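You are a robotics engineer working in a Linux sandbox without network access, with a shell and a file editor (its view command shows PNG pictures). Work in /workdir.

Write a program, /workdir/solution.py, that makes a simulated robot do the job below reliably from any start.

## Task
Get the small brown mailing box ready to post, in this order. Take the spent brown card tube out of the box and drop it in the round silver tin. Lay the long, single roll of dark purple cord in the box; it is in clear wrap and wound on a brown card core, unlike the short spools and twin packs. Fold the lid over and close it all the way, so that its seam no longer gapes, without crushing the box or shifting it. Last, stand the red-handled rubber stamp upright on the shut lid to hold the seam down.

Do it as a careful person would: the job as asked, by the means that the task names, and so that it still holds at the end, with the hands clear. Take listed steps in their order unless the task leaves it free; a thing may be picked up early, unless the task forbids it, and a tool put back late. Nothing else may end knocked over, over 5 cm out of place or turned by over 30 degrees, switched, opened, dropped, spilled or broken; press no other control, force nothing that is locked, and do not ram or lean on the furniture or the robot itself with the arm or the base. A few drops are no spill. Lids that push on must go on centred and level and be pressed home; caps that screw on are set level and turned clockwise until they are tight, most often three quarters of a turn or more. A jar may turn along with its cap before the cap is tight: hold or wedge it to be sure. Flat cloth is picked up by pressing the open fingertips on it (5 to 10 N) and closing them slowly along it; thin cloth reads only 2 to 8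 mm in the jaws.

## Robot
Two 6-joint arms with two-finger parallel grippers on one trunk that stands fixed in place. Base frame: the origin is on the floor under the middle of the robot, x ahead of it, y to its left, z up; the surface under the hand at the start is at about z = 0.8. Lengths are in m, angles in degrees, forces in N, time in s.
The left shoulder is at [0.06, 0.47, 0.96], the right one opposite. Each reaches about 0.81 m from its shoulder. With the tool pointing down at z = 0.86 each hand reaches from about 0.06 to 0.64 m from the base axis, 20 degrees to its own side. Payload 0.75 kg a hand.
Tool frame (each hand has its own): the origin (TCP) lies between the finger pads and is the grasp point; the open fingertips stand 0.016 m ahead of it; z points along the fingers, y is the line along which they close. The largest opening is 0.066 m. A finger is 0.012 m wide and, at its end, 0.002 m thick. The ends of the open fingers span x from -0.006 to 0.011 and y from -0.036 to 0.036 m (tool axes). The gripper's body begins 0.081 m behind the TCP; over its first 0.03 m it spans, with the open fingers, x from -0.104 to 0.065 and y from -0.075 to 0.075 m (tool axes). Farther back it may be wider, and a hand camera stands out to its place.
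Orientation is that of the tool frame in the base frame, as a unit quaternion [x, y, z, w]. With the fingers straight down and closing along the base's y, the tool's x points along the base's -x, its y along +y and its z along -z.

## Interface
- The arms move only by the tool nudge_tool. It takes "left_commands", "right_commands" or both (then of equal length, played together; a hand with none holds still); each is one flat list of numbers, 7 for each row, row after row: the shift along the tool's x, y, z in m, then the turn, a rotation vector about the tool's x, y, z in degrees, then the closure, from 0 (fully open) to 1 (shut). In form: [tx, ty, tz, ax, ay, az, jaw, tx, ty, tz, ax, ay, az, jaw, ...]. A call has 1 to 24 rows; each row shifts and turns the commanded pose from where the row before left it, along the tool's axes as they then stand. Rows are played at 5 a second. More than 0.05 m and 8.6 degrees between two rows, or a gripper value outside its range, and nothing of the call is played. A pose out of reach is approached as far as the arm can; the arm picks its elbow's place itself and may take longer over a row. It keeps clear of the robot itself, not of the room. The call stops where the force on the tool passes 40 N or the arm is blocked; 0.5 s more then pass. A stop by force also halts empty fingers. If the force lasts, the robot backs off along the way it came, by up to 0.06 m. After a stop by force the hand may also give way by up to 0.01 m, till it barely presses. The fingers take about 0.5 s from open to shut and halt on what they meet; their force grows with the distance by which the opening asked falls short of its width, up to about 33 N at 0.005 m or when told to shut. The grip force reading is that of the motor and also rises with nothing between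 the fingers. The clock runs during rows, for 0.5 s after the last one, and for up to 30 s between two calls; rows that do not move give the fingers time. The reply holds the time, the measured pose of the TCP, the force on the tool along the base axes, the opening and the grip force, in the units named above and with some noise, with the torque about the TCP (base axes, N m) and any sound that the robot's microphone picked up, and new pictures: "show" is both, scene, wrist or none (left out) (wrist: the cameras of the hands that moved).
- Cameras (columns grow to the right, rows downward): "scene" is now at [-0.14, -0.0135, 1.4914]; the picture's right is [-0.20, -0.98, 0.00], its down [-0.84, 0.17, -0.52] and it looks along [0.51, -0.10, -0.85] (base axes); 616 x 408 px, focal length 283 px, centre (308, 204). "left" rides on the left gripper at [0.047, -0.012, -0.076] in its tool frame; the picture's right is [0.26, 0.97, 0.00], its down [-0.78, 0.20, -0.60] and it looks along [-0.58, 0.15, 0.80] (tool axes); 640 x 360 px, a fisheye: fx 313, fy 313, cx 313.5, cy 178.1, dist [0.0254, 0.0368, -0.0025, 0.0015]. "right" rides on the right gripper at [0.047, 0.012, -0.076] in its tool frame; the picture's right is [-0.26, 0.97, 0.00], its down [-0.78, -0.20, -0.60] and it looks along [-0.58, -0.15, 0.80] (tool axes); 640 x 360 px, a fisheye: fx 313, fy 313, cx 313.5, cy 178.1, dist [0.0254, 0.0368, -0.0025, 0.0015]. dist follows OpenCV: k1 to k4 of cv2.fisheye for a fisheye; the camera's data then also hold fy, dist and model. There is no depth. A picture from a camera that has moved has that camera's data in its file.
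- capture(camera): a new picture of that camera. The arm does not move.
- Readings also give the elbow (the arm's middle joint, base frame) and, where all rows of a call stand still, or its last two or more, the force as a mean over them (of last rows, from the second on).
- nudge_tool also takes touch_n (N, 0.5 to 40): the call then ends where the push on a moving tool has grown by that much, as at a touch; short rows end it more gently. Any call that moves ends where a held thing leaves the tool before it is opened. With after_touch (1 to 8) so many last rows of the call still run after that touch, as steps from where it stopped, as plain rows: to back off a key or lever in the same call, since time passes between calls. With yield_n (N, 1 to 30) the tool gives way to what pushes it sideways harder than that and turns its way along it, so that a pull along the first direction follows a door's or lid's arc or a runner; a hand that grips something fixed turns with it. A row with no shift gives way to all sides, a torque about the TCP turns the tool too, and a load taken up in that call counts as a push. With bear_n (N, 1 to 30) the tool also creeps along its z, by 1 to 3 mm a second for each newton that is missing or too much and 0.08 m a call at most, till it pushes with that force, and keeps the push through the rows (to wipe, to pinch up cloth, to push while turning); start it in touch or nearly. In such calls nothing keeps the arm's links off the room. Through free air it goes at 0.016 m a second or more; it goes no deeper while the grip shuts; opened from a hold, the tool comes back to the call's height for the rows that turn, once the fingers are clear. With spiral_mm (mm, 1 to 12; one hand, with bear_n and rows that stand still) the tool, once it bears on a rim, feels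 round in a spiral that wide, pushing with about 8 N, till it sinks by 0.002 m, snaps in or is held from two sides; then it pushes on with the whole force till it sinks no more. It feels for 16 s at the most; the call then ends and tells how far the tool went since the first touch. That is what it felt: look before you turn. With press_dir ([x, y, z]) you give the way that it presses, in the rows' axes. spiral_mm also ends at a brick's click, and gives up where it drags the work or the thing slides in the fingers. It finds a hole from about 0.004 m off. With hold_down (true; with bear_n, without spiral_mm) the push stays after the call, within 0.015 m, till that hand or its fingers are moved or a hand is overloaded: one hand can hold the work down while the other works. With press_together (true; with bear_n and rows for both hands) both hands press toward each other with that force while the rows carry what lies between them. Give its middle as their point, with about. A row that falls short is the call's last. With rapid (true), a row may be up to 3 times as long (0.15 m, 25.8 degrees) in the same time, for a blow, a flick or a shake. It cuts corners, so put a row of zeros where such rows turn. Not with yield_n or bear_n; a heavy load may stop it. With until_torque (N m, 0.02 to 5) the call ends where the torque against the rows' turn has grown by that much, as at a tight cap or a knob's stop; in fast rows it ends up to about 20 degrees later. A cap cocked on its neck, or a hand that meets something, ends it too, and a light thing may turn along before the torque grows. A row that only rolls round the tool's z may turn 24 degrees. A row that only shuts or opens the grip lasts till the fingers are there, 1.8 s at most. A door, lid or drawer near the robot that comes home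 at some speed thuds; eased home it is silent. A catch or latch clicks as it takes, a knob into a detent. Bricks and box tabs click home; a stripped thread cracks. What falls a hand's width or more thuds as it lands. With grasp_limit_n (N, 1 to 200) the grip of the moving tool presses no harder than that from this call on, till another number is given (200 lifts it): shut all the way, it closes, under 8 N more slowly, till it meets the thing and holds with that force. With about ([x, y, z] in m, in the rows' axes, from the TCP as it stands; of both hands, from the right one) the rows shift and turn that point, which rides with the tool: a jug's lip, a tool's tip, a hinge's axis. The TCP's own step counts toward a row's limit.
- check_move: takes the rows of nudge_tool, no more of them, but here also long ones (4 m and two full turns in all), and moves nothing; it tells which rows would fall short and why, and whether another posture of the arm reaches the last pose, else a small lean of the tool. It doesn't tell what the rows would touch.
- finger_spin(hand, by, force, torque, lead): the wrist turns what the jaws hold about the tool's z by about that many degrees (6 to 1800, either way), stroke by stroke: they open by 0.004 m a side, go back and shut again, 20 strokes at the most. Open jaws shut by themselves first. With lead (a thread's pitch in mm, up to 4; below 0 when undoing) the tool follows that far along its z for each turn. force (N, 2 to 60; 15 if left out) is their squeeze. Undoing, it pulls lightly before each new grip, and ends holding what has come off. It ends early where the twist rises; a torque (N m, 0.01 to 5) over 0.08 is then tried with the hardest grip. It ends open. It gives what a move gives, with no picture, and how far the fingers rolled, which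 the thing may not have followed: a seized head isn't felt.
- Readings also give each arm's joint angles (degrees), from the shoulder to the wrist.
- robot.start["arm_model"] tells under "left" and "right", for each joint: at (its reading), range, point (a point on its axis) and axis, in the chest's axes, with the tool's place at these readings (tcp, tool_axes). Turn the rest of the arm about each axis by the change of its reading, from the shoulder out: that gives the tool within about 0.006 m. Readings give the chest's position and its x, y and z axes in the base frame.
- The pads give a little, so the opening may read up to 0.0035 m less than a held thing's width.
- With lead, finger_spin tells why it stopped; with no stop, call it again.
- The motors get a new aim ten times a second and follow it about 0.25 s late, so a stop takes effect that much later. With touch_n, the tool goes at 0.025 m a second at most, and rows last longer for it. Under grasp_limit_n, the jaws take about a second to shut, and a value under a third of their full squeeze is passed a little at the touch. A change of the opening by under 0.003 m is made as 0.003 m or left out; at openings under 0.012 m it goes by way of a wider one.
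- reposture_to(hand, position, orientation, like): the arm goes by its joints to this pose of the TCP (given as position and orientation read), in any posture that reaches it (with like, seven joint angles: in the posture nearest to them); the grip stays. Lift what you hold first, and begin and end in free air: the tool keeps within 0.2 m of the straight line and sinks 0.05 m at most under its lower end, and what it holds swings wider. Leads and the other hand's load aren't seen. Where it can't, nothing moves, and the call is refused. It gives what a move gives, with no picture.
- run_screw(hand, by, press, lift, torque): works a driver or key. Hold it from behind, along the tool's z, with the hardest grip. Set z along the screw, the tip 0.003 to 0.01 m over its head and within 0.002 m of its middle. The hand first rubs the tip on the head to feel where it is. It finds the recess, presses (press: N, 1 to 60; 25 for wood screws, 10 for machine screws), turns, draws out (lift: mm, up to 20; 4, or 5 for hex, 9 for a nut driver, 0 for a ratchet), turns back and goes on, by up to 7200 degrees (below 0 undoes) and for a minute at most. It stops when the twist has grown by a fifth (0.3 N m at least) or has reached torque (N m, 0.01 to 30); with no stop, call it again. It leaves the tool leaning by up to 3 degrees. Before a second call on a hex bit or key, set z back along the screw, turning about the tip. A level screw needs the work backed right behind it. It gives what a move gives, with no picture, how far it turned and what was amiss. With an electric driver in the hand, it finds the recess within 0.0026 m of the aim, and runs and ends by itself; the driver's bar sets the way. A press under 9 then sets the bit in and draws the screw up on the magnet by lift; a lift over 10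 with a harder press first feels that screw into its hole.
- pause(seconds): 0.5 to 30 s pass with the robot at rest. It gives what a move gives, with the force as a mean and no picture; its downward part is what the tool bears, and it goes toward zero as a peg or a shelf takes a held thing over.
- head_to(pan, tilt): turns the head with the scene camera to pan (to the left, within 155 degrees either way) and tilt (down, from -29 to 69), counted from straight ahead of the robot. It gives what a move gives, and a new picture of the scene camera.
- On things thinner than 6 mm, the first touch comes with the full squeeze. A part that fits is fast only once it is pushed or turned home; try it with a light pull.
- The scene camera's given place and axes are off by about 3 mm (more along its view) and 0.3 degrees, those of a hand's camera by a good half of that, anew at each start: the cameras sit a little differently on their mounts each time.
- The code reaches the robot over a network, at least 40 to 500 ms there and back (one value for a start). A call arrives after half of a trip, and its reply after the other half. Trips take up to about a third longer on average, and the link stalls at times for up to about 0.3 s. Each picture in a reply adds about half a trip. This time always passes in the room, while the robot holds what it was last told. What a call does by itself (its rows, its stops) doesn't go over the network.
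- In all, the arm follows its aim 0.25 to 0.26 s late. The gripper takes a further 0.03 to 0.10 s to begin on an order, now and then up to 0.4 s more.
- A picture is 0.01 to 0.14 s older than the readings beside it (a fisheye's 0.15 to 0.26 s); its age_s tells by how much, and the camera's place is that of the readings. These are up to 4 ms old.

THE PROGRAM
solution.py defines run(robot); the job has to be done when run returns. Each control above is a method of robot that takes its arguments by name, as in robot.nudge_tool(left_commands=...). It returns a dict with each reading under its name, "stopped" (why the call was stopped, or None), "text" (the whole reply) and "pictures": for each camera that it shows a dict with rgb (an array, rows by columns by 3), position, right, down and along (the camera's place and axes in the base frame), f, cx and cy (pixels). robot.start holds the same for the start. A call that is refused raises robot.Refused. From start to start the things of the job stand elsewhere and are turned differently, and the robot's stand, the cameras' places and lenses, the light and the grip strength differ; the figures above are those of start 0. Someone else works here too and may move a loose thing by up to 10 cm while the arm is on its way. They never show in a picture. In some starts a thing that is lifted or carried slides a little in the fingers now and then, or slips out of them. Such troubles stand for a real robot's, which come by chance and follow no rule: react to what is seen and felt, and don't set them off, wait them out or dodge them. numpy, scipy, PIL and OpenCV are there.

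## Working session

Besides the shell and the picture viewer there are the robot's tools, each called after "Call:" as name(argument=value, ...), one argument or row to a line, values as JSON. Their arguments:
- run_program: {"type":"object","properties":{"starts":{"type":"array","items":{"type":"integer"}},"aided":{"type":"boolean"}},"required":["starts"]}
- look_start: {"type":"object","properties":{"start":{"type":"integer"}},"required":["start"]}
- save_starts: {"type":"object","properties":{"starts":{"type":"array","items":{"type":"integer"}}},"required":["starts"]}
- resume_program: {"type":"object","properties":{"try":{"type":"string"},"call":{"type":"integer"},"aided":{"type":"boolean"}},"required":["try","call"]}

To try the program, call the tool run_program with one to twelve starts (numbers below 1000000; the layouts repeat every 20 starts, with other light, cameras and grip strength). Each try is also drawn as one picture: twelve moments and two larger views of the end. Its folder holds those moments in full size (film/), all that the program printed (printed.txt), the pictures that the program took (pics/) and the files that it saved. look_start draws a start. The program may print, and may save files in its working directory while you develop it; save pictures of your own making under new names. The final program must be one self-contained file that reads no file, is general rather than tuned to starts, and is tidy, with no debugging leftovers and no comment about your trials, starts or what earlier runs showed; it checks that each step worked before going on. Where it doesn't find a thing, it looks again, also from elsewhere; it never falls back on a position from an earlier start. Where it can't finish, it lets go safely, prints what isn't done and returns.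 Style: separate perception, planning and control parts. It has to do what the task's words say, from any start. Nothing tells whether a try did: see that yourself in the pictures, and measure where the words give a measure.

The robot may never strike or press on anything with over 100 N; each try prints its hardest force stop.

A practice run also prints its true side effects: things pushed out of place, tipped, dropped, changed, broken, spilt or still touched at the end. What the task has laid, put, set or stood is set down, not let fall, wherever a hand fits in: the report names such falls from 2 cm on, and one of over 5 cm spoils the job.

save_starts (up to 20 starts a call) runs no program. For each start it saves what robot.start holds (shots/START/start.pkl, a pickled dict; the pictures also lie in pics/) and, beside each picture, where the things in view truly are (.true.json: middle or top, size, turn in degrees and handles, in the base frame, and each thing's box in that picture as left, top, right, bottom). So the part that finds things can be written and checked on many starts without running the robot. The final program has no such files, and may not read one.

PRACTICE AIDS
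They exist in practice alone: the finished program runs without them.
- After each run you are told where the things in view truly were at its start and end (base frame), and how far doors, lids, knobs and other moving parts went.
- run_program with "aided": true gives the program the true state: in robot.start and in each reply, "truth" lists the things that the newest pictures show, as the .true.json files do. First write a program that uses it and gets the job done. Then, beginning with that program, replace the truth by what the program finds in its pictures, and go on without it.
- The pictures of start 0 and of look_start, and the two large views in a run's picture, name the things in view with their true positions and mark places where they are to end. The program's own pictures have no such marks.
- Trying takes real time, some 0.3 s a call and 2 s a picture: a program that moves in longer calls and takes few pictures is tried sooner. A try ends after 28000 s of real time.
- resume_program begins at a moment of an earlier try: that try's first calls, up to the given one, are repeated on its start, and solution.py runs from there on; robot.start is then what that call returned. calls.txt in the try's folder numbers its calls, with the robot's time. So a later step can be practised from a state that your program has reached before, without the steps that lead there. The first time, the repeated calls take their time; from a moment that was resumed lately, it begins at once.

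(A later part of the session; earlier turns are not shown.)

Call:
run_program(
  starts=[180,181,182,183,184,185,186,187,188,189,190,191],
)

```text
start 180: the program ran to its end; ended at 234 s after 87 calls; force stops 0; side effects: none; picture: runs/032_start180/film.png
truly, at the start (base frame, m): spent card core middle [0.39, 0.0, 0.825], turned -90.0 degrees; scrap tin top [0.449, -0.274, 0.804], turned -103.0 degrees; wrapped purple cone middle [0.444, 0.176, 0.815], turned -90.0 degrees; mailing box top [0.39, 0.0, 0.804], turned 90.0 degrees; mailing box lid middle [0.318, 0.0, 0.901], turned to 110.0 degrees (shut 0.0, open 115.0); rubber stamp middle [0.276, -0.201, 0.839], turned -111.0 degrees; mailing box top top [0.314, 0.0, 0.905], turned 90.0 degrees; kraft mailing box middle [0.39, 0.0, 0.821], turned 90.0 degrees; scrap tin middle [0.449, -0.274, 0.825], turned -103.0 degrees; bench scale tare button middle [0.544, -0.255, 0.819], slid to -0.0 (shut 0.0, open 0.002); navy twin pack middle [0.562, -0.06, 0.814], turned -93.0 degrees; prussian blue cord spool middle [0.603, 0.118, 0.922], turned -90.0 degrees; whale-fall blue cord spool middle [0.603, 0.089, 0.922], turned -90.0 degrees; iceland blue cord spool middle [0.603, 0.148, 0.922], turned -90.0 degrees; jade blue cord spool middle [0.603, 0.059, 0.922], turned -90.0 degrees; slate twin pack middle [0.57, -0.014, 0.814], turned -110.0 degrees
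truly, at the end (base frame, m): spent card core middle [0.442, -0.274, 0.825], turned -177.0 degrees; scrap tin top [0.448, -0.274, 0.804], turned -102.0 degrees; mailing box top [0.391, 0.0, 0.804], turned 90.0 degrees; mailing box lid middle [0.4, 0.0, 0.842], turned to -0.0 degrees (shut 0.0, open 115.0); rubber stamp middle [0.406, 0.002, 0.883], turned -95.0 degrees; mailing box top top [0.406, 0.0, 0.844], turned 90.0 degrees; sponge middle [0.32, -0.6, 0.816]; scrap tin middle [0.448, -0.274, 0.825], turned -102.0 degrees; spray bottle trigger middle [0.388, -0.807, 1.025], turned to -0.0 degrees (shut 0.0, open 20.0); empty bobbin middle [0.535, 0.545, 0.822], turned 110.0 degrees; wrapped ivory spool middle [0.554, 0.443, 0.814], turned 46.0 degrees; wrapped coral spool middle [0.538, 0.336, 0.814], turned 72.0 degrees; wrapped lilac spool middle [0.527, 0.291, 0.814], turned 174.0 degrees; red cord sample sachet middle [0.55, -0.565, 0.801], turned -86.0 degrees; blue cord cone middle [0.605, 0.5, 0.862], turned -90.0 degrees; blossom twin pack middle [0.585, 0.389, 0.814], turned -52.0 degrees
truly, parts that move: mailing box lid turns from 0 (shut) to 115 (open) degrees: 110 at the start, -0 to 110.1 on the way, -0 at the end; bench scale tare button slides from 0 (shut) to 2 (open) mm: -0 at the start, -0 to -0 on the way, -0 at the end; spray bottle trigger turns from 0 (shut) to 20 (open) degrees: -0 at the start, -0 to -0 on the way, -0 at the end
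The box is ready to post.

start 181: the program ran to its end; ended at 259 s after 85 calls; force stops 0; side effects: none; picture: runs/032_start181/film.png
truly, at the start (base frame, m): spent card core middle [0.39, 0.0, 0.825], turned -90.0 degrees; scrap tin top [0.327, -0.153, 0.804], turned 58.0 degrees; wrapped purple cone middle [0.444, 0.176, 0.815], turned -90.0 degrees; mailing box top [0.39, 0.0, 0.804], turned 90.0 degrees; mailing box lid middle [0.318, 0.0, 0.901], turned to 110.0 degrees (shut 0.0, open 115.0); rubber stamp middle [0.267, -0.297, 0.839], turned 113.0 degrees; mailing box top top [0.314, 0.0, 0.905], turned 90.0 degrees; scrap tin middle [0.327, -0.153, 0.825], turned 58.0 degrees; kraft mailing box middle [0.39, 0.0, 0.821], turned 90.0 degrees; bench scale tare button middle [0.544, -0.255, 0.819], slid to -0.0 (shut 0.0, open 0.002); prussian blue cord spool middle [0.603, 0.118, 0.922], turned -90.0 degrees; whale-fall blue cord spool middle [0.603, 0.089, 0.922], turned -90.0 degrees; iceland blue cord spool middle [0.603, 0.148, 0.922], turned -90.0 degrees; jade blue cord spool middle [0.603, 0.059, 0.922], turned -90.0 degrees; navy twin pack middle [0.562, -0.06, 0.814], turned -93.0 degrees; wave blue cord spool middle [0.632, 0.118, 0.956], turned -90.0 degrees
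truly, at the end (base frame, m): spent card core middle [0.325, -0.158, 0.825], turned -150.0 degrees; scrap tin top [0.327, -0.153, 0.804], turned 58.0 degrees; wrapped purple cone middle [0.379, -0.013, 0.818], turned -179.0 degrees; mailing box top [0.394, -0.001, 0.804], turned 90.0 degrees; mailing box lid middle [0.403, -0.001, 0.842], turned to -0.0 degrees (shut 0.0, open 115.0); rubber stamp middle [0.413, 0.0, 0.883], turned 129.0 degrees; mailing box top top [0.409, -0.001, 0.844], turned 90.0 degrees; sponge middle [0.32, -0.6, 0.816]; spray bottle trigger middle [0.388, -0.807, 1.025], turned to -0.0 degrees (shut 0.0, open 20.0); scrap tin middle [0.327, -0.153, 0.825], turned 58.0 degrees; wrapped ivory spool middle [0.554, 0.443, 0.814], turned 46.0 degrees; wrapped coral spool middle [0.538, 0.336, 0.814], turned 72.0 degrees; wrapped lilac spool middle [0.527, 0.291, 0.814], turned 174.0 degrees; red cord sample sachet middle [0.55, -0.565, 0.801], turned -86.0 degrees; blue cord cone middle [0.605, 0.5, 0.862], turned -90.0 degrees; blossom twin pack middle [0.585, 0.389, 0.814], turned -52.0 degrees
truly, parts that move: mailing box lid turns from 0 (shut) to 115 (open) degrees: 110 at the start, -0 to 110.2 on the way, -0 at the end; bench scale tare button slides from 0 (shut) to 2 (open) mm: -0 at the start, -0 to -0 on the way, -0 at the end; spray bottle trigger turns from 0 (shut) to 20 (open) degrees: -0 at the start, -0 to -0 on the way, -0 at the end
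The box is ready to post.

start 182: the program ran to its end; ended at 263 s after 93 calls; force stops 0; side effects: none; picture: runs/032_start182/film.png
truly, at the start (base frame, m): spent card core middle [0.39, 0.0, 0.825], turned -90.0 degrees; scrap tin top [0.303, -0.207, 0.804], turned -32.0 degrees; wrapped purple cone middle [0.444, 0.176, 0.815], turned -90.0 degrees; mailing box top [0.39, 0.0, 0.804], turned 90.0 degrees; mailing box lid middle [0.318, 0.0, 0.901], turned to 110.0 degrees (shut 0.0, open 115.0); rubber stamp middle [0.41, -0.277, 0.839], turned -136.0 degrees; mailing box top top [0.314, 0.0, 0.905], turned 90.0 degrees; scrap tin middle [0.303, -0.207, 0.825], turned -32.0 degrees; kraft mailing box middle [0.39, 0.0, 0.821], turned 90.0 degrees; iceland blue cord spool middle [0.603, 0.148, 0.922], turned -90.0 degrees; prussian blue cord spool middle [0.603, 0.118, 0.922], turned -90.0 degrees; whale-fall blue cord spool middle [0.603, 0.089, 0.922], turned -90.0 degrees; jade blue cord spool middle [0.603, 0.059, 0.922], turned -90.0 degrees; sea blue cord spool middle [0.632, 0.147, 0.956], turned -90.0 degrees; wave blue cord spool middle [0.632, 0.118, 0.956], turned -90.0 degrees; moonlight blue cord spool middle [0.632, 0.088, 0.956], turned -90.0 degrees
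truly, at the end (base frame, m): spent card core middle [0.309, -0.2, 0.827], turned -169.0 degrees; scrap tin top [0.303, -0.207, 0.804], turned -32.0 degrees; mailing box top [0.391, -0.001, 0.804], turned 90.0 degrees; mailing box lid middle [0.4, -0.001, 0.842], turned to -0.0 degrees (shut 0.0, open 115.0); rubber stamp middle [0.407, 0.0, 0.883], turned -108.0 degrees; mailing box top top [0.406, -0.001, 0.844], turned 90.0 degrees; sponge middle [0.32, -0.6, 0.816]; scrap tin middle [0.303, -0.207, 0.825], turned -32.0 degrees; spray bottle trigger middle [0.388, -0.807, 1.025], turned to -0.0 degrees (shut 0.0, open 20.0); wrapped ivory spool middle [0.554, 0.444, 0.814], turned 46.0 degrees; wrapped coral spool middle [0.538, 0.336, 0.814], turned 72.0 degrees; red cord sample sachet middle [0.55, -0.565, 0.801], turned -86.0 degrees; wrapped lilac spool middle [0.527, 0.292, 0.814], turned 174.0 degrees; blue cord cone middle [0.605, 0.5, 0.862], turned -90.0 degrees; green cord sample sachet middle [0.54, -0.645, 0.801], turned -96.0 degrees; blossom twin pack middle [0.585, 0.389, 0.814], turned -52.0 degrees
truly, parts that move: mailing box lid turns from 0 (shut) to 115 (open) degrees: 110 at the start, -0 to 110.1 on the way, -0 at the end; bench scale tare button slides from 0 (shut) to 2 (open) mm: -0 at the start, -0 to -0 on the way, -0 at the end; spray bottle trigger turns from 0 (shut) to 20 (open) degrees: -0 at the start, -0 to -0 on the way, -0 at the end
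The box is ready to post.

start 183: the program ran to its end; ended at 248 s after 84 calls; force stops 0; side effects: none; picture: runs/032_start183/film.png
truly, at the start (base frame, m): spent card core middle [0.39, 0.0, 0.825], turned -90.0 degrees; scrap tin top [0.453, -0.295, 0.804], turned -90.0 degrees; wrapped purple cone middle [0.444, 0.176, 0.815], turned -90.0 degrees; mailing box top [0.39, 0.0, 0.804], turned 90.0 degrees; mailing box lid middle [0.318, 0.0, 0.901], turned to 110.0 degrees (shut 0.0, open 115.0); rubber stamp middle [0.333, -0.304, 0.839], turned 86.0 degrees; mailing box top top [0.314, 0.0, 0.905], turned 90.0 degrees; scrap tin middle [0.453, -0.295, 0.825], turned -90.0 degrees; kraft mailing box middle [0.39, 0.0, 0.821], turned 90.0 degrees; bench scale tare button middle [0.544, -0.255, 0.819], slid to -0.0 (shut 0.0, open 0.002); whale-fall blue cord spool middle [0.603, 0.089, 0.922], turned -90.0 degrees; prussian blue cord spool middle [0.603, 0.118, 0.922], turned -90.0 degrees; jade blue cord spool middle [0.603, 0.059, 0.922], turned -90.0 degrees; navy twin pack middle [0.562, -0.06, 0.814], turned -93.0 degrees; iceland blue cord spool middle [0.603, 0.148, 0.922], turned -90.0 degrees; kraft sample tray middle [0.62, 0.08, 0.944], turned -90.0 degrees
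truly, at the end (base frame, m): spent card core middle [0.447, -0.297, 0.825], turned 177.0 degrees; scrap tin top [0.453, -0.295, 0.804], turned -90.0 degrees; wrapped purple cone middle [0.392, -0.012, 0.818], turned -178.0 degrees; mailing box top [0.395, 0.001, 0.804], turned 90.0 degrees; mailing box lid middle [0.405, 0.001, 0.842], turned to -0.0 degrees (shut 0.0, open 115.0); rubber stamp middle [0.416, 0.003, 0.883], turned 117.0 degrees; mailing box top top [0.41, 0.001, 0.844], turned 90.0 degrees; sponge middle [0.32, -0.6, 0.816]; scrap tin middle [0.453, -0.295, 0.825], turned -90.0 degrees; empty bobbin middle [0.535, 0.545, 0.822], turned 110.0 degrees; empty bobbin middle [0.525, 0.59, 0.822], turned 70.0 degrees; wrapped ivory spool middle [0.554, 0.444, 0.814], turned 46.0 degrees; wrapped coral spool middle [0.538, 0.336, 0.814], turned 72.0 degrees; wrapped lilac spool middle [0.527, 0.292, 0.814], turned 174.0 degrees; red cord sample sachet middle [0.55, -0.565, 0.801], turned -86.0 degrees; blue cord cone middle [0.605, 0.5, 0.862], turned -90.0 degrees
truly, parts that move: mailing box lid turns from 0 (shut) to 115 (open) degrees: 110 at the start, -0 to 110.3 on the way, -0 at the end; bench scale tare button slides from 0 (shut) to 2 (open) mm: -0 at the start, -0 to -0 on the way, -0 at the end; spray bottle trigger turns from 0 (shut) to 20 (open) degrees: -0 at the start, -0 to -0 on the way, -0 at the end
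The box is ready to post.

start 184: the program ran to its end; ended at 232 s after 84 calls; force stops 0; side effects: none; picture: runs/032_start184/film.png
truly, at the start (base frame, m): spent card core middle [0.39, 0.0, 0.825], turned -90.0 degrees; scrap tin top [0.445, -0.243, 0.804], turned 166.0 degrees; wrapped purple cone middle [0.444, 0.176, 0.815], turned -90.0 degrees; mailing box top [0.39, 0.0, 0.804], turned 90.0 degrees; mailing box lid middle [0.318, 0.0, 0.901], turned to 110.0 degrees (shut 0.0, open 115.0); rubber stamp middle [0.368, -0.342, 0.839], turned -89.0 degrees; mailing box top top [0.314, 0.0, 0.905], turned 90.0 degrees; kraft mailing box middle [0.39, 0.0, 0.821], turned 90.0 degrees; scrap tin middle [0.445, -0.243, 0.825], turned 166.0 degrees; jade blue cord spool middle [0.603, 0.059, 0.922], turned -90.0 degrees; whale-fall blue cord spool middle [0.603, 0.089, 0.922], turned -90.0 degrees; prussian blue cord spool middle [0.603, 0.118, 0.922], turned -90.0 degrees; iceland blue cord spool middle [0.603, 0.148, 0.922], turned -90.0 degrees; bench scale tare button middle [0.544, -0.255, 0.819], slid to -0.0 (shut 0.0, open 0.002); kraft sample tray middle [0.62, 0.08, 0.944], turned -90.0 degrees; moonlight blue cord spool middle [0.632, 0.088, 0.956], turned -90.0 degrees
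truly, at the end (base frame, m): spent card core middle [0.437, -0.245, 0.825], turned 178.0 degrees; scrap tin top [0.444, -0.242, 0.804], turned 166.0 degrees; wrapped purple cone middle [0.388, -0.012, 0.818], turned -179.0 degrees; mailing box top [0.392, 0.001, 0.804], turned 90.0 degrees; mailing box lid middle [0.401, 0.001, 0.842], turned to -0.0 degrees (shut 0.0, open 115.0); rubber stamp middle [0.412, 0.006, 0.883], turned -59.0 degrees; mailing box top top [0.407, 0.001, 0.844], turned 90.0 degrees; sponge middle [0.32, -0.6, 0.816]; scrap tin middle [0.444, -0.242, 0.825], turned 166.0 degrees; spray bottle trigger middle [0.388, -0.807, 1.025], turned to -0.0 degrees (shut 0.0, open 20.0); empty bobbin middle [0.535, 0.545, 0.822], turned 110.0 degrees; wrapped ivory spool middle [0.554, 0.443, 0.814], turned 46.0 degrees; wrapped coral spool middle [0.538, 0.336, 0.814], turned 72.0 degrees; wrapped lilac spool middle [0.527, 0.291, 0.814], turned 174.0 degrees; red cord sample sachet middle [0.55, -0.565, 0.801], turned -86.0 degrees; blue cord cone middle [0.605, 0.5, 0.862], turned -90.0 degrees
truly, parts that move: mailing box lid turns from 0 (shut) to 115 (open) degrees: 110 at the start, -0 to 110.1 on the way, -0 at the end; bench scale tare button slides from 0 (shut) to 2 (open) mm: -0 at the start, -0 to -0 on the way, -0 at the end; spray bottle trigger turns from 0 (shut) to 20 (open) degrees: -0 at the start, -0 to -0 on the way, -0 at the end
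The box is ready to post.

start 185: the program ran to its end; ended at 235 s after 81 calls; force stops 0; side effects: none; picture: runs/032_start185/film.png
truly, at the start (base frame, m): spent card core middle [0.39, 0.1, 0.825], turned -90.0 degrees; scrap tin top [0.412, -0.088, 0.804], turned -139.0 degrees; wrapped purple cone middle [0.444, 0.276, 0.815], turned -90.0 degrees; mailing box top [0.39, 0.1, 0.804], turned 90.0 degrees; mailing box lid middle [0.318, 0.1, 0.901], turned to 110.0 degrees (shut 0.0, open 115.0); rubber stamp middle [0.3, -0.183, 0.839], turned 72.0 degrees; mailing box top top [0.314, 0.1, 0.905], turned 90.0 degrees; kraft mailing box middle [0.39, 0.1, 0.821], turned 90.0 degrees; scrap tin middle [0.412, -0.088, 0.825], turned -139.0 degrees; prussian blue cord spool middle [0.603, 0.218, 0.922], turned -90.0 degrees; whale-fall blue cord spool middle [0.603, 0.189, 0.922], turned -90.0 degrees; iceland blue cord spool middle [0.603, 0.248, 0.922], turned -90.0 degrees; jade blue cord spool middle [0.603, 0.159, 0.922], turned -90.0 degrees; wave blue cord spool middle [0.632, 0.218, 0.956], turned -90.0 degrees; moonlight blue cord spool middle [0.632, 0.188, 0.956], turned -90.0 degrees; sea blue cord spool middle [0.632, 0.247, 0.956], turned -90.0 degrees
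truly, at the end (base frame, m): spent card core middle [0.415, -0.089, 0.825], turned -43.0 degrees; scrap tin top [0.412, -0.085, 0.804], turned -140.0 degrees; mailing box top [0.391, 0.098, 0.804], turned 90.0 degrees; mailing box lid middle [0.4, 0.098, 0.842], turned to -0.0 degrees (shut 0.0, open 115.0); rubber stamp middle [0.408, 0.099, 0.883], turned 71.0 degrees; mailing box top top [0.406, 0.098, 0.844], turned 90.0 degrees; sponge middle [0.32, -0.5, 0.816]; spray bottle trigger middle [0.388, -0.707, 1.025], turned to -0.0 degrees (shut 0.0, open 20.0); spray bottle middle [0.42, -0.725, 0.935], turned -30.0 degrees; wrapped lilac spool middle [0.527, 0.391, 0.814], turned 174.0 degrees; wrapped coral spool middle [0.538, 0.436, 0.814], turned 72.0 degrees; red cord sample sachet middle [0.55, -0.465, 0.801], turned -86.0 degrees; green cord sample sachet middle [0.54, -0.545, 0.801], turned -96.0 degrees; wrapped ivory spool middle [0.554, 0.543, 0.814], turned 46.0 degrees; empty bobbin middle [0.535, 0.645, 0.822], turned 110.0 degrees; blossom twin pack middle [0.585, 0.489, 0.814], turned -52.0 degrees
truly, parts that move: mailing box lid turns from 0 (shut) to 115 (open) degrees: 110 at the start, -0 to 110.1 on the way, -0 at the end; bench scale tare button slides from 0 (shut) to 2 (open) mm: -0 at the start, -0 to -0 on the way, -0 at the end; spray bottle trigger turns from 0 (shut) to 20 (open) degrees: -0 at the start, -0 to -0 on the way, -0 at the end
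The box is ready to post.

start 186: the program ran to its end; ended at 263 s after 80 calls; force stops 0; side effects: none; picture: runs/032_start186/film.png
truly, at the start (base frame, m): spent card core middle [0.39, 0.0, 0.825], turned -90.0 degrees; scrap tin top [0.44, -0.137, 0.804], turned 20.0 degrees; wrapped purple cone middle [0.444, 0.176, 0.815], turned -90.0 degrees; mailing box top [0.39, 0.0, 0.804], turned 90.0 degrees; mailing box lid middle [0.318, 0.0, 0.901], turned to 110.0 degrees (shut 0.0, open 115.0); rubber stamp middle [0.296, -0.259, 0.839], turned -105.0 degrees; mailing box top top [0.314, 0.0, 0.905], turned 90.0 degrees; scrap tin middle [0.44, -0.137, 0.825], turned 20.0 degrees; kraft mailing box middle [0.39, 0.0, 0.821], turned 90.0 degrees; bench scale tare button middle [0.544, -0.255, 0.819], slid to -0.0 (shut 0.0, open 0.002); whale-fall blue cord spool middle [0.603, 0.089, 0.922], turned -90.0 degrees; jade blue cord spool middle [0.603, 0.059, 0.922], turned -90.0 degrees; prussian blue cord spool middle [0.603, 0.118, 0.922], turned -90.0 degrees; iceland blue cord spool middle [0.603, 0.148, 0.922], turned -90.0 degrees; navy twin pack middle [0.562, -0.06, 0.814], turned -93.0 degrees; kraft sample tray middle [0.62, 0.08, 0.944], turned -90.0 degrees
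truly, at the end (base frame, m): spent card core middle [0.435, -0.14, 0.825], turned -168.0 degrees; scrap tin top [0.44, -0.137, 0.804], turned 20.0 degrees; wrapped purple cone middle [0.386, -0.01, 0.818], turned -178.0 degrees; mailing box top [0.39, 0.001, 0.804], turned 90.0 degrees; mailing box lid middle [0.399, 0.001, 0.842], turned to -0.0 degrees (shut 0.0, open 115.0); rubber stamp middle [0.411, 0.002, 0.883], turned -90.0 degrees; mailing box top top [0.405, 0.001, 0.844], turned 90.0 degrees; sponge middle [0.32, -0.6, 0.816]; spray bottle trigger middle [0.388, -0.807, 1.025], turned to -0.0 degrees (shut 0.0, open 20.0); empty bobbin middle [0.535, 0.545, 0.822], turned 110.0 degrees; empty bobbin middle [0.525, 0.59, 0.822], turned 70.0 degrees; wrapped ivory spool middle [0.554, 0.443, 0.814], turned 46.0 degrees; wrapped coral spool middle [0.538, 0.336, 0.814], turned 72.0 degrees; wrapped lilac spool middle [0.527, 0.291, 0.814], turned 174.0 degrees; red cord sample sachet middle [0.55, -0.565, 0.801], turned -86.0 degrees; blue cord cone middle [0.605, 0.5, 0.862], turned -90.0 degrees
truly, parts that move: mailing box lid turns from 0 (shut) to 115 (open) degrees: 110 at the start, -0 to 110.1 on the way, -0 at the end; bench scale tare button slides from 0 (shut) to 2 (open) mm: -0 at the start, -0 to -0 on the way, -0 at the end; spray bottle trigger turns from 0 (shut) to 20 (open) degrees: -0 at the start, -0 to -0 on the way, -0 at the end
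The box is ready to post.

start 187: the program ran to its end; ended at 277 s after 90 calls; force stops 0; side effects: none; picture: runs/032_start187/film.png
truly, at the start (base frame, m): scrap tin top [0.407, -0.234, 0.804], turned 25.0 degrees; wrapped purple cone middle [0.444, 0.176, 0.815], turned -90.0 degrees; mailing box lid middle [0.318, 0.0, 0.901], turned to 110.0 degrees (shut 0.0, open 115.0); rubber stamp middle [0.313, -0.305, 0.839], turned 134.0 degrees; mailing box top top [0.314, 0.0, 0.905], turned 90.0 degrees; kraft mailing box middle [0.39, 0.0, 0.821], turned 90.0 degrees; scrap tin middle [0.407, -0.234, 0.825], turned 25.0 degrees; prussian blue cord spool middle [0.603, 0.118, 0.922], turned -90.0 degrees; whale-fall blue cord spool middle [0.603, 0.089, 0.922], turned -90.0 degrees; iceland blue cord spool middle [0.603, 0.148, 0.922], turned -90.0 degrees; jade blue cord spool middle [0.603, 0.059, 0.922], turned -90.0 degrees; wave blue cord spool middle [0.632, 0.118, 0.956], turned -90.0 degrees; moonlight blue cord spool middle [0.632, 0.088, 0.956], turned -90.0 degrees; sea blue cord spool middle [0.632, 0.147, 0.956], turned -90.0 degrees; kraft sample tray middle [0.62, 0.08, 0.944], turned -90.0 degrees; wrapped dusky rose spool middle [0.549, 0.158, 0.815], turned -17.0 degrees
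truly, at the end (base frame, m): spent card core middle [0.413, -0.231, 0.825], turned -54.0 degrees; scrap tin top [0.407, -0.234, 0.804], turned 25.0 degrees; wrapped purple cone middle [0.391, -0.006, 0.821], turned -178.0 degrees; mailing box top [0.392, 0.003, 0.804], turned 90.0 degrees; mailing box lid middle [0.401, 0.003, 0.842], turned to -0.0 degrees (shut 0.0, open 115.0); rubber stamp middle [0.411, 0.003, 0.883], turned 166.0 degrees; mailing box top top [0.407, 0.003, 0.844], turned 90.0 degrees; sponge middle [0.32, -0.6, 0.816]; scrap tin middle [0.407, -0.234, 0.825], turned 25.0 degrees; spray bottle trigger middle [0.388, -0.807, 1.025], turned to -0.0 degrees (shut 0.0, open 20.0); wrapped ivory spool middle [0.554, 0.444, 0.814], turned 46.0 degrees; wrapped coral spool middle [0.538, 0.336, 0.814], turned 72.0 degrees; wrapped lilac spool middle [0.527, 0.292, 0.814], turned 174.0 degrees; red cord sample sachet middle [0.55, -0.565, 0.801], turned -86.0 degrees; blue cord cone middle [0.605, 0.5, 0.862], turned -90.0 degrees; blossom twin pack middle [0.585, 0.389, 0.814], turned -52.0 degrees
truly, parts that move: mailing box lid turns from 0 (shut) to 115 (open) degrees: 110 at the start, -0 to 110.1 on the way, -0 at the end; bench scale tare button slides from 0 (shut) to 2 (open) mm: -0 at the start, -0 to -0 on the way, -0 at the end; spray bottle trigger turns from 0 (shut) to 20 (open) degrees: -0 at the start, -0 to -0 on the way, -0 at the end
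The box is ready to post.

start 188: the program ran to its end; ended at 239 s after 89 calls; force stops 0; side effects: none; picture: runs/032_start188/film.png
truly, at the start (base frame, m): spent card core middle [0.39, 0.1, 0.825], turned -90.0 degrees; scrap tin top [0.444, -0.169, 0.804], turned 177.0 degrees; wrapped purple cone middle [0.444, 0.276, 0.815], turned -90.0 degrees; mailing box top [0.39, 0.1, 0.804], turned 90.0 degrees; mailing box lid middle [0.318, 0.1, 0.901], turned to 110.0 degrees (shut 0.0, open 115.0); rubber stamp middle [0.266, -0.222, 0.839], turned 49.0 degrees; mailing box top top [0.314, 0.1, 0.905], turned 90.0 degrees; kraft mailing box middle [0.39, 0.1, 0.821], turned 90.0 degrees; scrap tin middle [0.444, -0.169, 0.825], turned 177.0 degrees; bench scale tare button middle [0.544, -0.155, 0.819], slid to -0.0 (shut 0.0, open 0.002); prussian blue cord spool middle [0.603, 0.218, 0.922], turned -90.0 degrees; whale-fall blue cord spool middle [0.603, 0.189, 0.922], turned -90.0 degrees; iceland blue cord spool middle [0.603, 0.248, 0.922], turned -90.0 degrees; jade blue cord spool middle [0.603, 0.159, 0.922], turned -90.0 degrees; navy twin pack middle [0.562, 0.04, 0.814], turned -93.0 degrees; wave blue cord spool middle [0.632, 0.218, 0.956], turned -90.0 degrees
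truly, at the end (base frame, m): spent card core middle [0.451, -0.165, 0.815], turned -46.0 degrees; mailing box top [0.391, 0.1, 0.804], turned 90.0 degrees; mailing box lid middle [0.4, 0.1, 0.842], turned to -0.0 degrees (shut 0.0, open 115.0); rubber stamp middle [0.41, 0.1, 0.883], turned -26.0 degrees; mailing box top top [0.406, 0.1, 0.844], turned 90.0 degrees; sponge middle [0.32, -0.5, 0.816]; spray bottle trigger middle [0.388, -0.707, 1.025], turned to -0.0 degrees (shut 0.0, open 20.0); spray bottle middle [0.42, -0.725, 0.935], turned -30.0 degrees; wrapped lilac spool middle [0.527, 0.392, 0.814], turned 174.0 degrees; wrapped coral spool middle [0.538, 0.436, 0.814], turned 72.0 degrees; red cord sample sachet middle [0.55, -0.465, 0.801], turned -86.0 degrees; green cord sample sachet middle [0.54, -0.545, 0.801], turned -96.0 degrees; wrapped ivory spool middle [0.554, 0.544, 0.814], turned 46.0 degrees; scrap tin middle [0.444, -0.169, 0.825], turned 177.0 degrees; blossom twin pack middle [0.585, 0.489, 0.814], turned -52.0 degrees; yellow cord sample sachet middle [0.55, -0.625, 0.801], turned -81.0 degrees
truly, parts that move: mailing box lid turns from 0 (shut) to 115 (open) degrees: 110 at the start, -0 to 110.2 on the way, -0 at the end; bench scale tare button slides from 0 (shut) to 2 (open) mm: -0 at the start, -0 to -0 on the way, -0 at the end; spray bottle trigger turns from 0 (shut) to 20 (open) degrees: -0 at the start, -0 to -0 on the way, -0 at the end
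The box is ready to post.

start 189: the program ran to its end; ended at 232 s after 88 calls; force stops 0; side effects: none; picture: runs/032_start189/film.png
truly, at the start (base frame, m): spent card core middle [0.39, 0.1, 0.825], turned -90.0 degrees; scrap tin top [0.448, -0.101, 0.804], turned 16.0 degrees; wrapped purple cone middle [0.444, 0.276, 0.815], turned -90.0 degrees; mailing box top [0.39, 0.1, 0.804], turned 90.0 degrees; mailing box lid middle [0.318, 0.1, 0.901], turned to 110.0 degrees (shut 0.0, open 115.0); rubber stamp middle [0.288, -0.133, 0.839], turned 130.0 degrees; mailing box top top [0.314, 0.1, 0.905], turned 90.0 degrees; scrap tin middle [0.448, -0.101, 0.825], turned 16.0 degrees; kraft mailing box middle [0.39, 0.1, 0.821], turned 90.0 degrees; whale-fall blue cord spool middle [0.603, 0.189, 0.922], turned -90.0 degrees; jade blue cord spool middle [0.603, 0.159, 0.922], turned -90.0 degrees; prussian blue cord spool middle [0.603, 0.218, 0.922], turned -90.0 degrees; bench scale tare button middle [0.544, -0.155, 0.819], slid to -0.0 (shut 0.0, open 0.002); iceland blue cord spool middle [0.603, 0.248, 0.922], turned -90.0 degrees; moonlight blue cord spool middle [0.632, 0.188, 0.956], turned -90.0 degrees; kraft sample tray middle [0.62, 0.18, 0.944], turned -90.0 degrees
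truly, at the end (base frame, m): spent card core middle [0.45, -0.106, 0.825], turned -31.0 degrees; scrap tin top [0.447, -0.101, 0.804], turned 16.0 degrees; mailing box top [0.393, 0.098, 0.804], turned 90.0 degrees; mailing box lid middle [0.403, 0.098, 0.842], turned to -0.0 degrees (shut 0.0, open 115.0); rubber stamp middle [0.411, 0.097, 0.883], turned 160.0 degrees; mailing box top top [0.408, 0.098, 0.844], turned 90.0 degrees; sponge middle [0.32, -0.5, 0.816]; spray bottle trigger middle [0.388, -0.707, 1.025], turned to -0.0 degrees (shut 0.0, open 20.0); spray bottle middle [0.42, -0.725, 0.935], turned -30.0 degrees; wrapped lilac spool middle [0.527, 0.391, 0.814], turned 174.0 degrees; wrapped coral spool middle [0.538, 0.436, 0.814], turned 72.0 degrees; red cord sample sachet middle [0.55, -0.465, 0.801], turned -86.0 degrees; green cord sample sachet middle [0.54, -0.545, 0.801], turned -96.0 degrees; wrapped ivory spool middle [0.554, 0.543, 0.814], turned 46.0 degrees; blossom twin pack middle [0.585, 0.489, 0.814], turned -52.0 degrees; yellow cord sample sachet middle [0.55, -0.625, 0.801], turned -81.0 degrees
truly, parts that move: mailing box lid turns from 0 (shut) to 115 (open) degrees: 110 at the start, -0 to 115 on the way, -0 at the end; bench scale tare button slides from 0 (shut) to 2 (open) mm: -0 at the start, -0 to -0 on the way, -0 at the end; spray bottle trigger turns from 0 (shut) to 20 (open) degrees: -0 at the start, -0 to -0 on the way, -0 at the end
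The box is ready to post.

start 190: the program ran to its end; ended at 263 s after 80 calls; force stops 0; side effects: none; picture: runs/032_start190/film.png
truly, at the start (base frame, m): spent card core middle [0.39, 0.1, 0.825], turned -90.0 degrees; scrap tin top [0.442, -0.182, 0.804], turned 84.0 degrees; wrapped purple cone middle [0.444, 0.276, 0.815], turned -90.0 degrees; mailing box top [0.39, 0.1, 0.804], turned 90.0 degrees; mailing box lid middle [0.318, 0.1, 0.901], turned to 110.0 degrees (shut 0.0, open 115.0); rubber stamp middle [0.381, -0.069, 0.839], turned 18.0 degrees; mailing box top top [0.314, 0.1, 0.905], turned 90.0 degrees; kraft mailing box middle [0.39, 0.1, 0.821], turned 90.0 degrees; scrap tin middle [0.442, -0.182, 0.825], turned 84.0 degrees; jade blue cord spool middle [0.603, 0.159, 0.922], turned -90.0 degrees; whale-fall blue cord spool middle [0.603, 0.189, 0.922], turned -90.0 degrees; prussian blue cord spool middle [0.603, 0.218, 0.922], turned -90.0 degrees; iceland blue cord spool middle [0.603, 0.248, 0.922], turned -90.0 degrees; moonlight blue cord spool middle [0.632, 0.188, 0.956], turned -90.0 degrees; kraft sample tray middle [0.62, 0.18, 0.944], turned -90.0 degrees; wave blue cord spool middle [0.632, 0.218, 0.956], turned -90.0 degrees
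truly, at the end (base frame, m): spent card core middle [0.449, -0.178, 0.815], turned 122.0 degrees; mailing box top [0.39, 0.1, 0.804], turned 90.0 degrees; mailing box lid middle [0.399, 0.1, 0.842], turned to -0.0 degrees (shut 0.0, open 115.0); rubber stamp middle [0.409, 0.096, 0.883], turned 32.0 degrees; mailing box top top [0.405, 0.1, 0.844], turned 90.0 degrees; sponge middle [0.32, -0.5, 0.816]; spray bottle trigger middle [0.388, -0.707, 1.025], turned to -0.0 degrees (shut 0.0, open 20.0); spray bottle middle [0.42, -0.725, 0.935], turned -30.0 degrees; wrapped lilac spool middle [0.527, 0.391, 0.814], turned 174.0 degrees; wrapped coral spool middle [0.538, 0.436, 0.814], turned 72.0 degrees; red cord sample sachet middle [0.55, -0.465, 0.801], turned -86.0 degrees; green cord sample sachet middle [0.54, -0.545, 0.801], turned -96.0 degrees; scrap tin middle [0.442, -0.182, 0.825], turned 84.0 degrees; wrapped ivory spool middle [0.554, 0.543, 0.814], turned 46.0 degrees; empty bobbin middle [0.535, 0.645, 0.822], turned 110.0 degrees; yellow cord sample sachet middle [0.55, -0.625, 0.801], turned -81.0 degrees
truly, parts that move: mailing box lid turns from 0 (shut) to 115 (open) degrees: 110 at the start, -0 to 110.1 on the way, -0 at the end; bench scale tare button slides from 0 (shut) to 2 (open) mm: -0 at the start, -0 to -0 on the way, -0 at the end; spray bottle trigger turns from 0 (shut) to 20 (open) degrees: -0 at the start, -0 to -0 on the way, -0 at the end; printer power switch turns from -12 (shut) to 12 (open) degrees: -12 at the start, -12 to -12 on the way, -12 at the end
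The box is ready to post.

start 191: the program ran to its end; ended at 268 s after 86 calls; force stops 0; side effects: none; picture: runs/032_start191/film.png
truly, at the start (base frame, m): spent card core middle [0.39, 0.0, 0.825], turned -90.0 degrees; scrap tin top [0.374, -0.141, 0.804], turned 151.0 degrees; wrapped purple cone middle [0.444, 0.176, 0.815], turned -90.0 degrees; mailing box top [0.39, 0.0, 0.804], turned 90.0 degrees; mailing box lid middle [0.318, 0.0, 0.901], turned to 110.0 degrees (shut 0.0, open 115.0); rubber stamp middle [0.259, -0.251, 0.839], turned -40.0 degrees; mailing box top top [0.314, 0.0, 0.905], turned 90.0 degrees; scrap tin middle [0.374, -0.141, 0.825], turned 151.0 degrees; kraft mailing box middle [0.39, 0.0, 0.821], turned 90.0 degrees; bench scale tare button middle [0.544, -0.255, 0.819], slid to -0.0 (shut 0.0, open 0.002); prussian blue cord spool middle [0.603, 0.118, 0.922], turned -90.0 degrees; iceland blue cord spool middle [0.603, 0.148, 0.922], turned -90.0 degrees; whale-fall blue cord spool middle [0.603, 0.089, 0.922], turned -90.0 degrees; jade blue cord spool middle [0.603, 0.059, 0.922], turned -90.0 degrees; navy twin pack middle [0.562, -0.06, 0.814], turned -93.0 degrees; wave blue cord spool middle [0.632, 0.118, 0.956], turned -90.0 degrees
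truly, at the end (base frame, m): spent card core middle [0.368, -0.145, 0.825], turned -164.0 degrees; scrap tin top [0.374, -0.141, 0.804], turned 151.0 degrees; mailing box top [0.393, -0.001, 0.804], turned 90.0 degrees; mailing box lid middle [0.402, -0.001, 0.842], turned to -0.0 degrees (shut 0.0, open 115.0); rubber stamp middle [0.413, 0.003, 0.883], turned -26.0 degrees; mailing box top top [0.408, -0.001, 0.844], turned 90.0 degrees; sponge middle [0.32, -0.6, 0.816]; spray bottle trigger middle [0.388, -0.807, 1.025], turned to -0.0 degrees (shut 0.0, open 20.0); wrapped ivory spool middle [0.554, 0.444, 0.814], turned 46.0 degrees; wrapped coral spool middle [0.538, 0.336, 0.814], turned 72.0 degrees; scrap tin middle [0.374, -0.141, 0.825], turned 151.0 degrees; red cord sample sachet middle [0.55, -0.565, 0.801], turned -86.0 degrees; wrapped lilac spool middle [0.527, 0.292, 0.814], turned 174.0 degrees; blue cord cone middle [0.605, 0.5, 0.862], turned -90.0 degrees; blossom twin pack middle [0.585, 0.389, 0.814], turned -52.0 degrees; green cord sample sachet middle [0.54, -0.645, 0.801], turned -96.0 degrees
truly, parts that move: mailing box lid turns from 0 (shut) to 115 (open) degrees: 110 at the start, -0 to 110.7 on the way, -0 at the end; bench scale tare button slides from 0 (shut) to 2 (open) mm: -0 at the start, -0 to -0 on the way, -0 at the end; spray bottle trigger turns from 0 (shut) to 20 (open) degrees: -0 at the start, -0 to -0 on the way, -0 at the end
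The box is ready to post.
```

View /workdir/runs/032_start182/film.png

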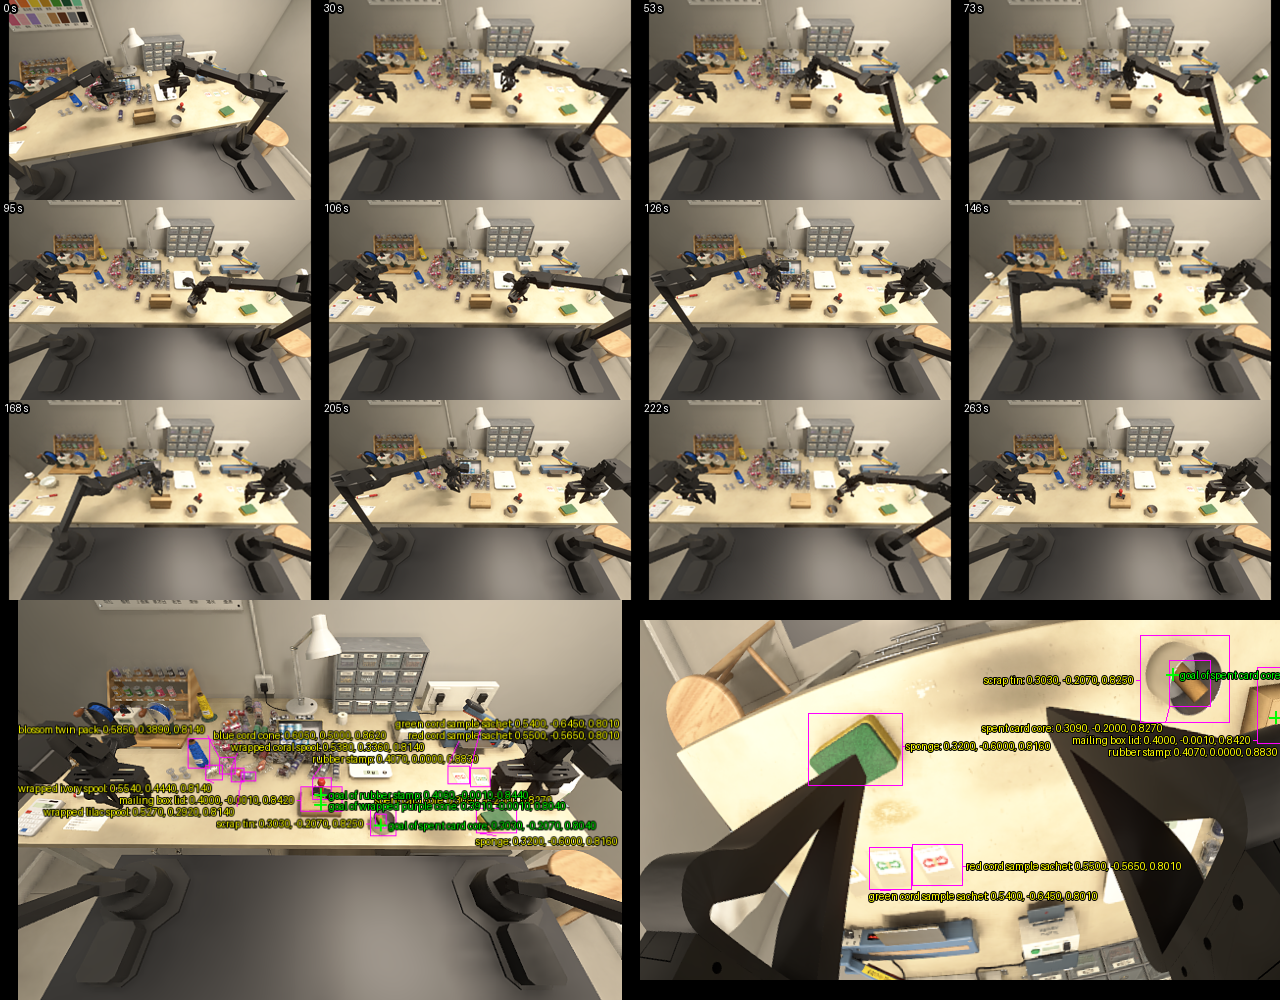

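```bash
cd /workdir && ls runs/032_start182 runs/032_start182/film runs/032_start182/pics && cat runs/032_start182/calls.txt | cut -c1-160 | head -100
```

```text
runs/032_start182:
calls.txt
film
film.png
pics
printed.txt
solution.py

runs/032_start182/film:
00_0s.png
01_30s.png
02_53s.png
03_73s.png
04_95s.png
05_106s.png
06_126s.png
07_146s.png
08_168s.png
09_205s.png
10_222s.png
11_263s.png

runs/032_start182/pics:
000_left.json
000_left.png
000_right.json
000_right.png
000_scene.json
000_scene.png
004_scene.json
004_scene.png
007_right.json
007_right.png
008_scene.json
008_scene.png
010_right.json
010_right.png
014_right.json
014_right.png
015_scene.json
015_scene.png
016_scene.json
016_scene.png
019_right.json
019_right.png
023_right.json
023_right.png
032_right.json
032_right.png
033_scene.json
033_scene.png
040_scene.json
040_scene.png
041_scene.json
041_scene.png
044_right.json
044_right.png
048_left.json
048_left.png
049_scene.json
049_scene.png
051_left.json
051_left.png
054_left.json
054_left.png
064_left.json
064_left.png
065_scene.json
065_scene.png
073_left.json
073_left.png
084_left.json
084_left.png
085_scene.json
085_scene.png
086_scene.json
086_scene.png
089_right.json
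089_right.png
092_right.json
092_right.png
100_right.json
100_right.png
109_right.json
109_right.png
1 3.5 s nudge_tool
2 6.7 s nudge_tool
3 8.1 s head_to
4 30.2 s nudge_tool
5 31.2 s nudge_tool
6 32.5 s head_to
7 36.2 s nudge_tool
8 37.2 s nudge_tool
9 53.1 s nudge_tool
10 54.8 s nudge_tool
11 55.8 s nudge_tool
12 57.3 s head_to
13 59.2 s head_to
14 61.3 s nudge_tool
15 62.7 s nudge_tool
16 63.6 s nudge_tool
17 72.9 s nudge_tool
18 75.4 s nudge_tool
19 76.4 s nudge_tool
20 77.8 s nudge_tool
21 79.6 s nudge_tool
22 81.9 s nudge_tool
23 83.5 s nudge_tool
24 89.4 s nudge_tool
25 91.8 s nudge_tool
26 92.7 s nudge_tool
27 95.3 s head_to
28 96.7 s nudge_tool
29 97.6 s nudge_tool
30 100.4 s nudge_tool
31 102.2 s nudge_tool
32 105.1 s nudge_tool
33 106.4 s head_to
34 108.2 s head_to
35 110.0 s nudge_tool
36 111.8 s nudge_tool
37 112.7 s nudge_tool
38 119.7 s nudge_tool
39 123.7 s nudge_tool
40 124.7 s nudge_tool
41 126.1 s head_to
42 131.3 s nudge_tool
43 132.3 s nudge_tool
44 137.9 s nudge_tool
45 138.8 s nudge_tool
46 140.6 s nudge_tool
47 142.0 s nudge_tool
48 144.7 s nudge_tool
49 146.1 s nudge_tool
50 147.6 s nudge_tool
51 151.8 s nudge_tool
52 156.2 s nudge_tool
53 157.1 s nudge_tool
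54 158.7 s head_to
55 160.6 s nudge_tool
56 163.6 s nudge_tool
57 165.0 s nudge_tool
58 167.8 s nudge_tool
59 169.3 s nudge_tool
60 170.7 s nudge_tool
61 171.6 s nudge_tool
62 182.3 s nudge_tool
63 185.0 s nudge_tool
64 190.5 s nudge_tool
65 195.1 s nudge_tool
66 196.8 s nudge_tool
67 198.8 s nudge_tool
68 200.9 s nudge_tool
69 202.4 s nudge_tool
70 203.4 s nudge_tool
71 204.8 s head_to
72 207.4 s head_to
73 211.8 s nudge_tool
74 214.6 s nudge_tool
75 215.6 s nudge_tool
76 222.2 s nudge_tool
77 223.2 s nudge_tool
78 224.9 s nudge_tool
79 226.7 s nudge_tool
80 227.6 s nudge_tool
81 230.5 s nudge_tool
82 232.1 s nudge_tool
83 237.9 s nudge_tool
84 238.9 s nudge_tool
85 241.4 s nudge_tool
86 242.5 s nudge_tool
87 245.3 s nudge_tool
88 247.1 s nudge_tool
89 249.1 s nudge_tool
90 250.8 s nudge_tool
91 252.2 s nudge_tool
92 253.1 s nudge_tool
93 262.4 s nudge_tool
```

```bash
cd /workdir/dev && cat > fin.py <<'E'
import sys,glob,os,json,numpy as np,cv2
rows=[]
for d in sorted(glob.glob(f'../runs/{sys.argv[1]}_start*')):
    pics=sorted(os.path.basename(p) for p in glob.glob(d+'/pics/*.png'))[3:]
    hand=[i for i,p in enumerate(pics) if 'scene' not in p]
    # the look after the fold: last hand picture from far that is followed at once by two head pictures
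    k=[i for i in hand if i+2<len(pics) and all('scene' in pics[i+j] and int(pics[i+j][:3])==int(pics[i][:3])+j for j in (1,2))]
    fold=k[-1]; before=max(i for i in hand if i<fold)
    tiles=[]
    for p in (pics[before],pics[hand[-1]]):
        im=cv2.imread(f'{d}/pics/{p}')[0:300,170:470]
        im=cv2.resize(im,(230,230),interpolation=cv2.INTER_AREA)
        cv2.putText(im,d[-3:]+' '+p[:3],(3,14),0,0.5,(0,255,255),1); tiles.append(im)
    rows.append(np.hstack(tiles))
while len(rows)%3: rows.append(rows[0]*0)
cv2.imwrite('m.png',np.vstack([np.hstack(rows[i:i+3]) for i in range(0,len(rows),3)]))
E
python3 fin.py 032
```

```text
Traceback (most recent call last):
  File "/workdir/dev/fin.py", line 8, in <module>
    fold=k[-1]; before=max(i for i in hand if i<fold)
         ~^^^^
IndexError: list index out of range
```

```bash
cd /workdir && for d in runs/032_start*; do echo -n "${d: -3}: "; ls $d/pics/*.png | xargs -n1 basename | sed 's/.png//; s/_scene/s/; s/_left/L/; s/_right/R/' | tr '\n' ' '; echo; done
```

```text
180: 000L 000R 000s 004s 007R 008s 010R 014R 024R 031s 032s 035R 039L 040s 042L 046L 056L 057s 065L 076L 077s 078s 081R 084R 093R 103R 
181: 000L 000R 000s 004s 008R 009s 011R 015R 023R 029s 030s 033R 038L 040s 042L 046L 056L 057s 065L 078R 079s 080s 082R 084R 094R 103R 
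182: 000L 000R 000s 004s 007R 008s 010R 014R 015s 016s 019R 023R 032R 033s 040s 041s 044R 048L 049s 051L 054L 064L 065s 073L 084L 085s 086s 089R 092R 100R 109R 
183: 000L 000R 000s 004s 007R 008s 010R 014R 025R 032s 033s 036R 041L 042s 044L 048L 059L 060s 068L 081R 082s 083s 085R 087R 096R 104R 
184: 000L 000R 000s 004s 007R 008s 010R 014R 022R 029s 030s 033R 037L 038s 041L 044L 054L 055s 064L 077R 078s 079s 081R 083R 092R 101R 
185: 000L 000R 000s 004s 007L 008s 010L 014L 022L 031s 032s 035L 038L 041L 051L 052s 060L 072L 073s 074s 076L 079L 088L 089s 098L 
186: 000L 000R 000s 004s 007R 008s 010R 015R 023R 030s 031s 034R 038L 040s 043L 046L 056L 057s 065L 078R 079s 080s 082R 085R 092R 100R 
187: 000L 000R 000s 004s 007R 008s 010R 014R 015s 016s 019R 024R 032R 038s 039s 042R 046L 047s 049L 052L 062L 063s 071L 084R 085s 086s 088R 090R 099R 108R 
188: 000L 000R 000s 004s 008R 009s 011R 015R 024R 030s 031s 034R 039L 041s 044L 047L 057L 058s 067L 079L 080s 081s 083L 087L 096L 097s 107L 
189: 000L 000R 000s 004s 007L 008s 010L 015L 016s 017s 020L 024L 033L 040s 041s 044L 047L 050L 060L 061s 069L 081L 082s 083s 085L 088L 097L 106L 
190: 000L 000R 000s 004s 007R 008s 010R 015R 025R 032s 033s 036R 041L 043s 046L 049L 059L 060s 068L 079L 081s 082s 084L 087L 094L 102L 
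191: 000L 000R 000s 004s 007R 008s 010R 014R 026R 027s 033s 034s 037R 041L 042s 044L 047L 059L 060s 068L 079L 080s 081s 084R 087R 095R 103R 
```

```bash
cd /workdir/dev && sed -i "s/ and int(pics\[i+j\]\[:3\])==int(pics\[i\]\[:3\])+j/ and int(pics[i+j][:3])<=int(pics[i][:3])+j+1/" fin.py && python3 fin.py 032
```

```text
(no output)
```

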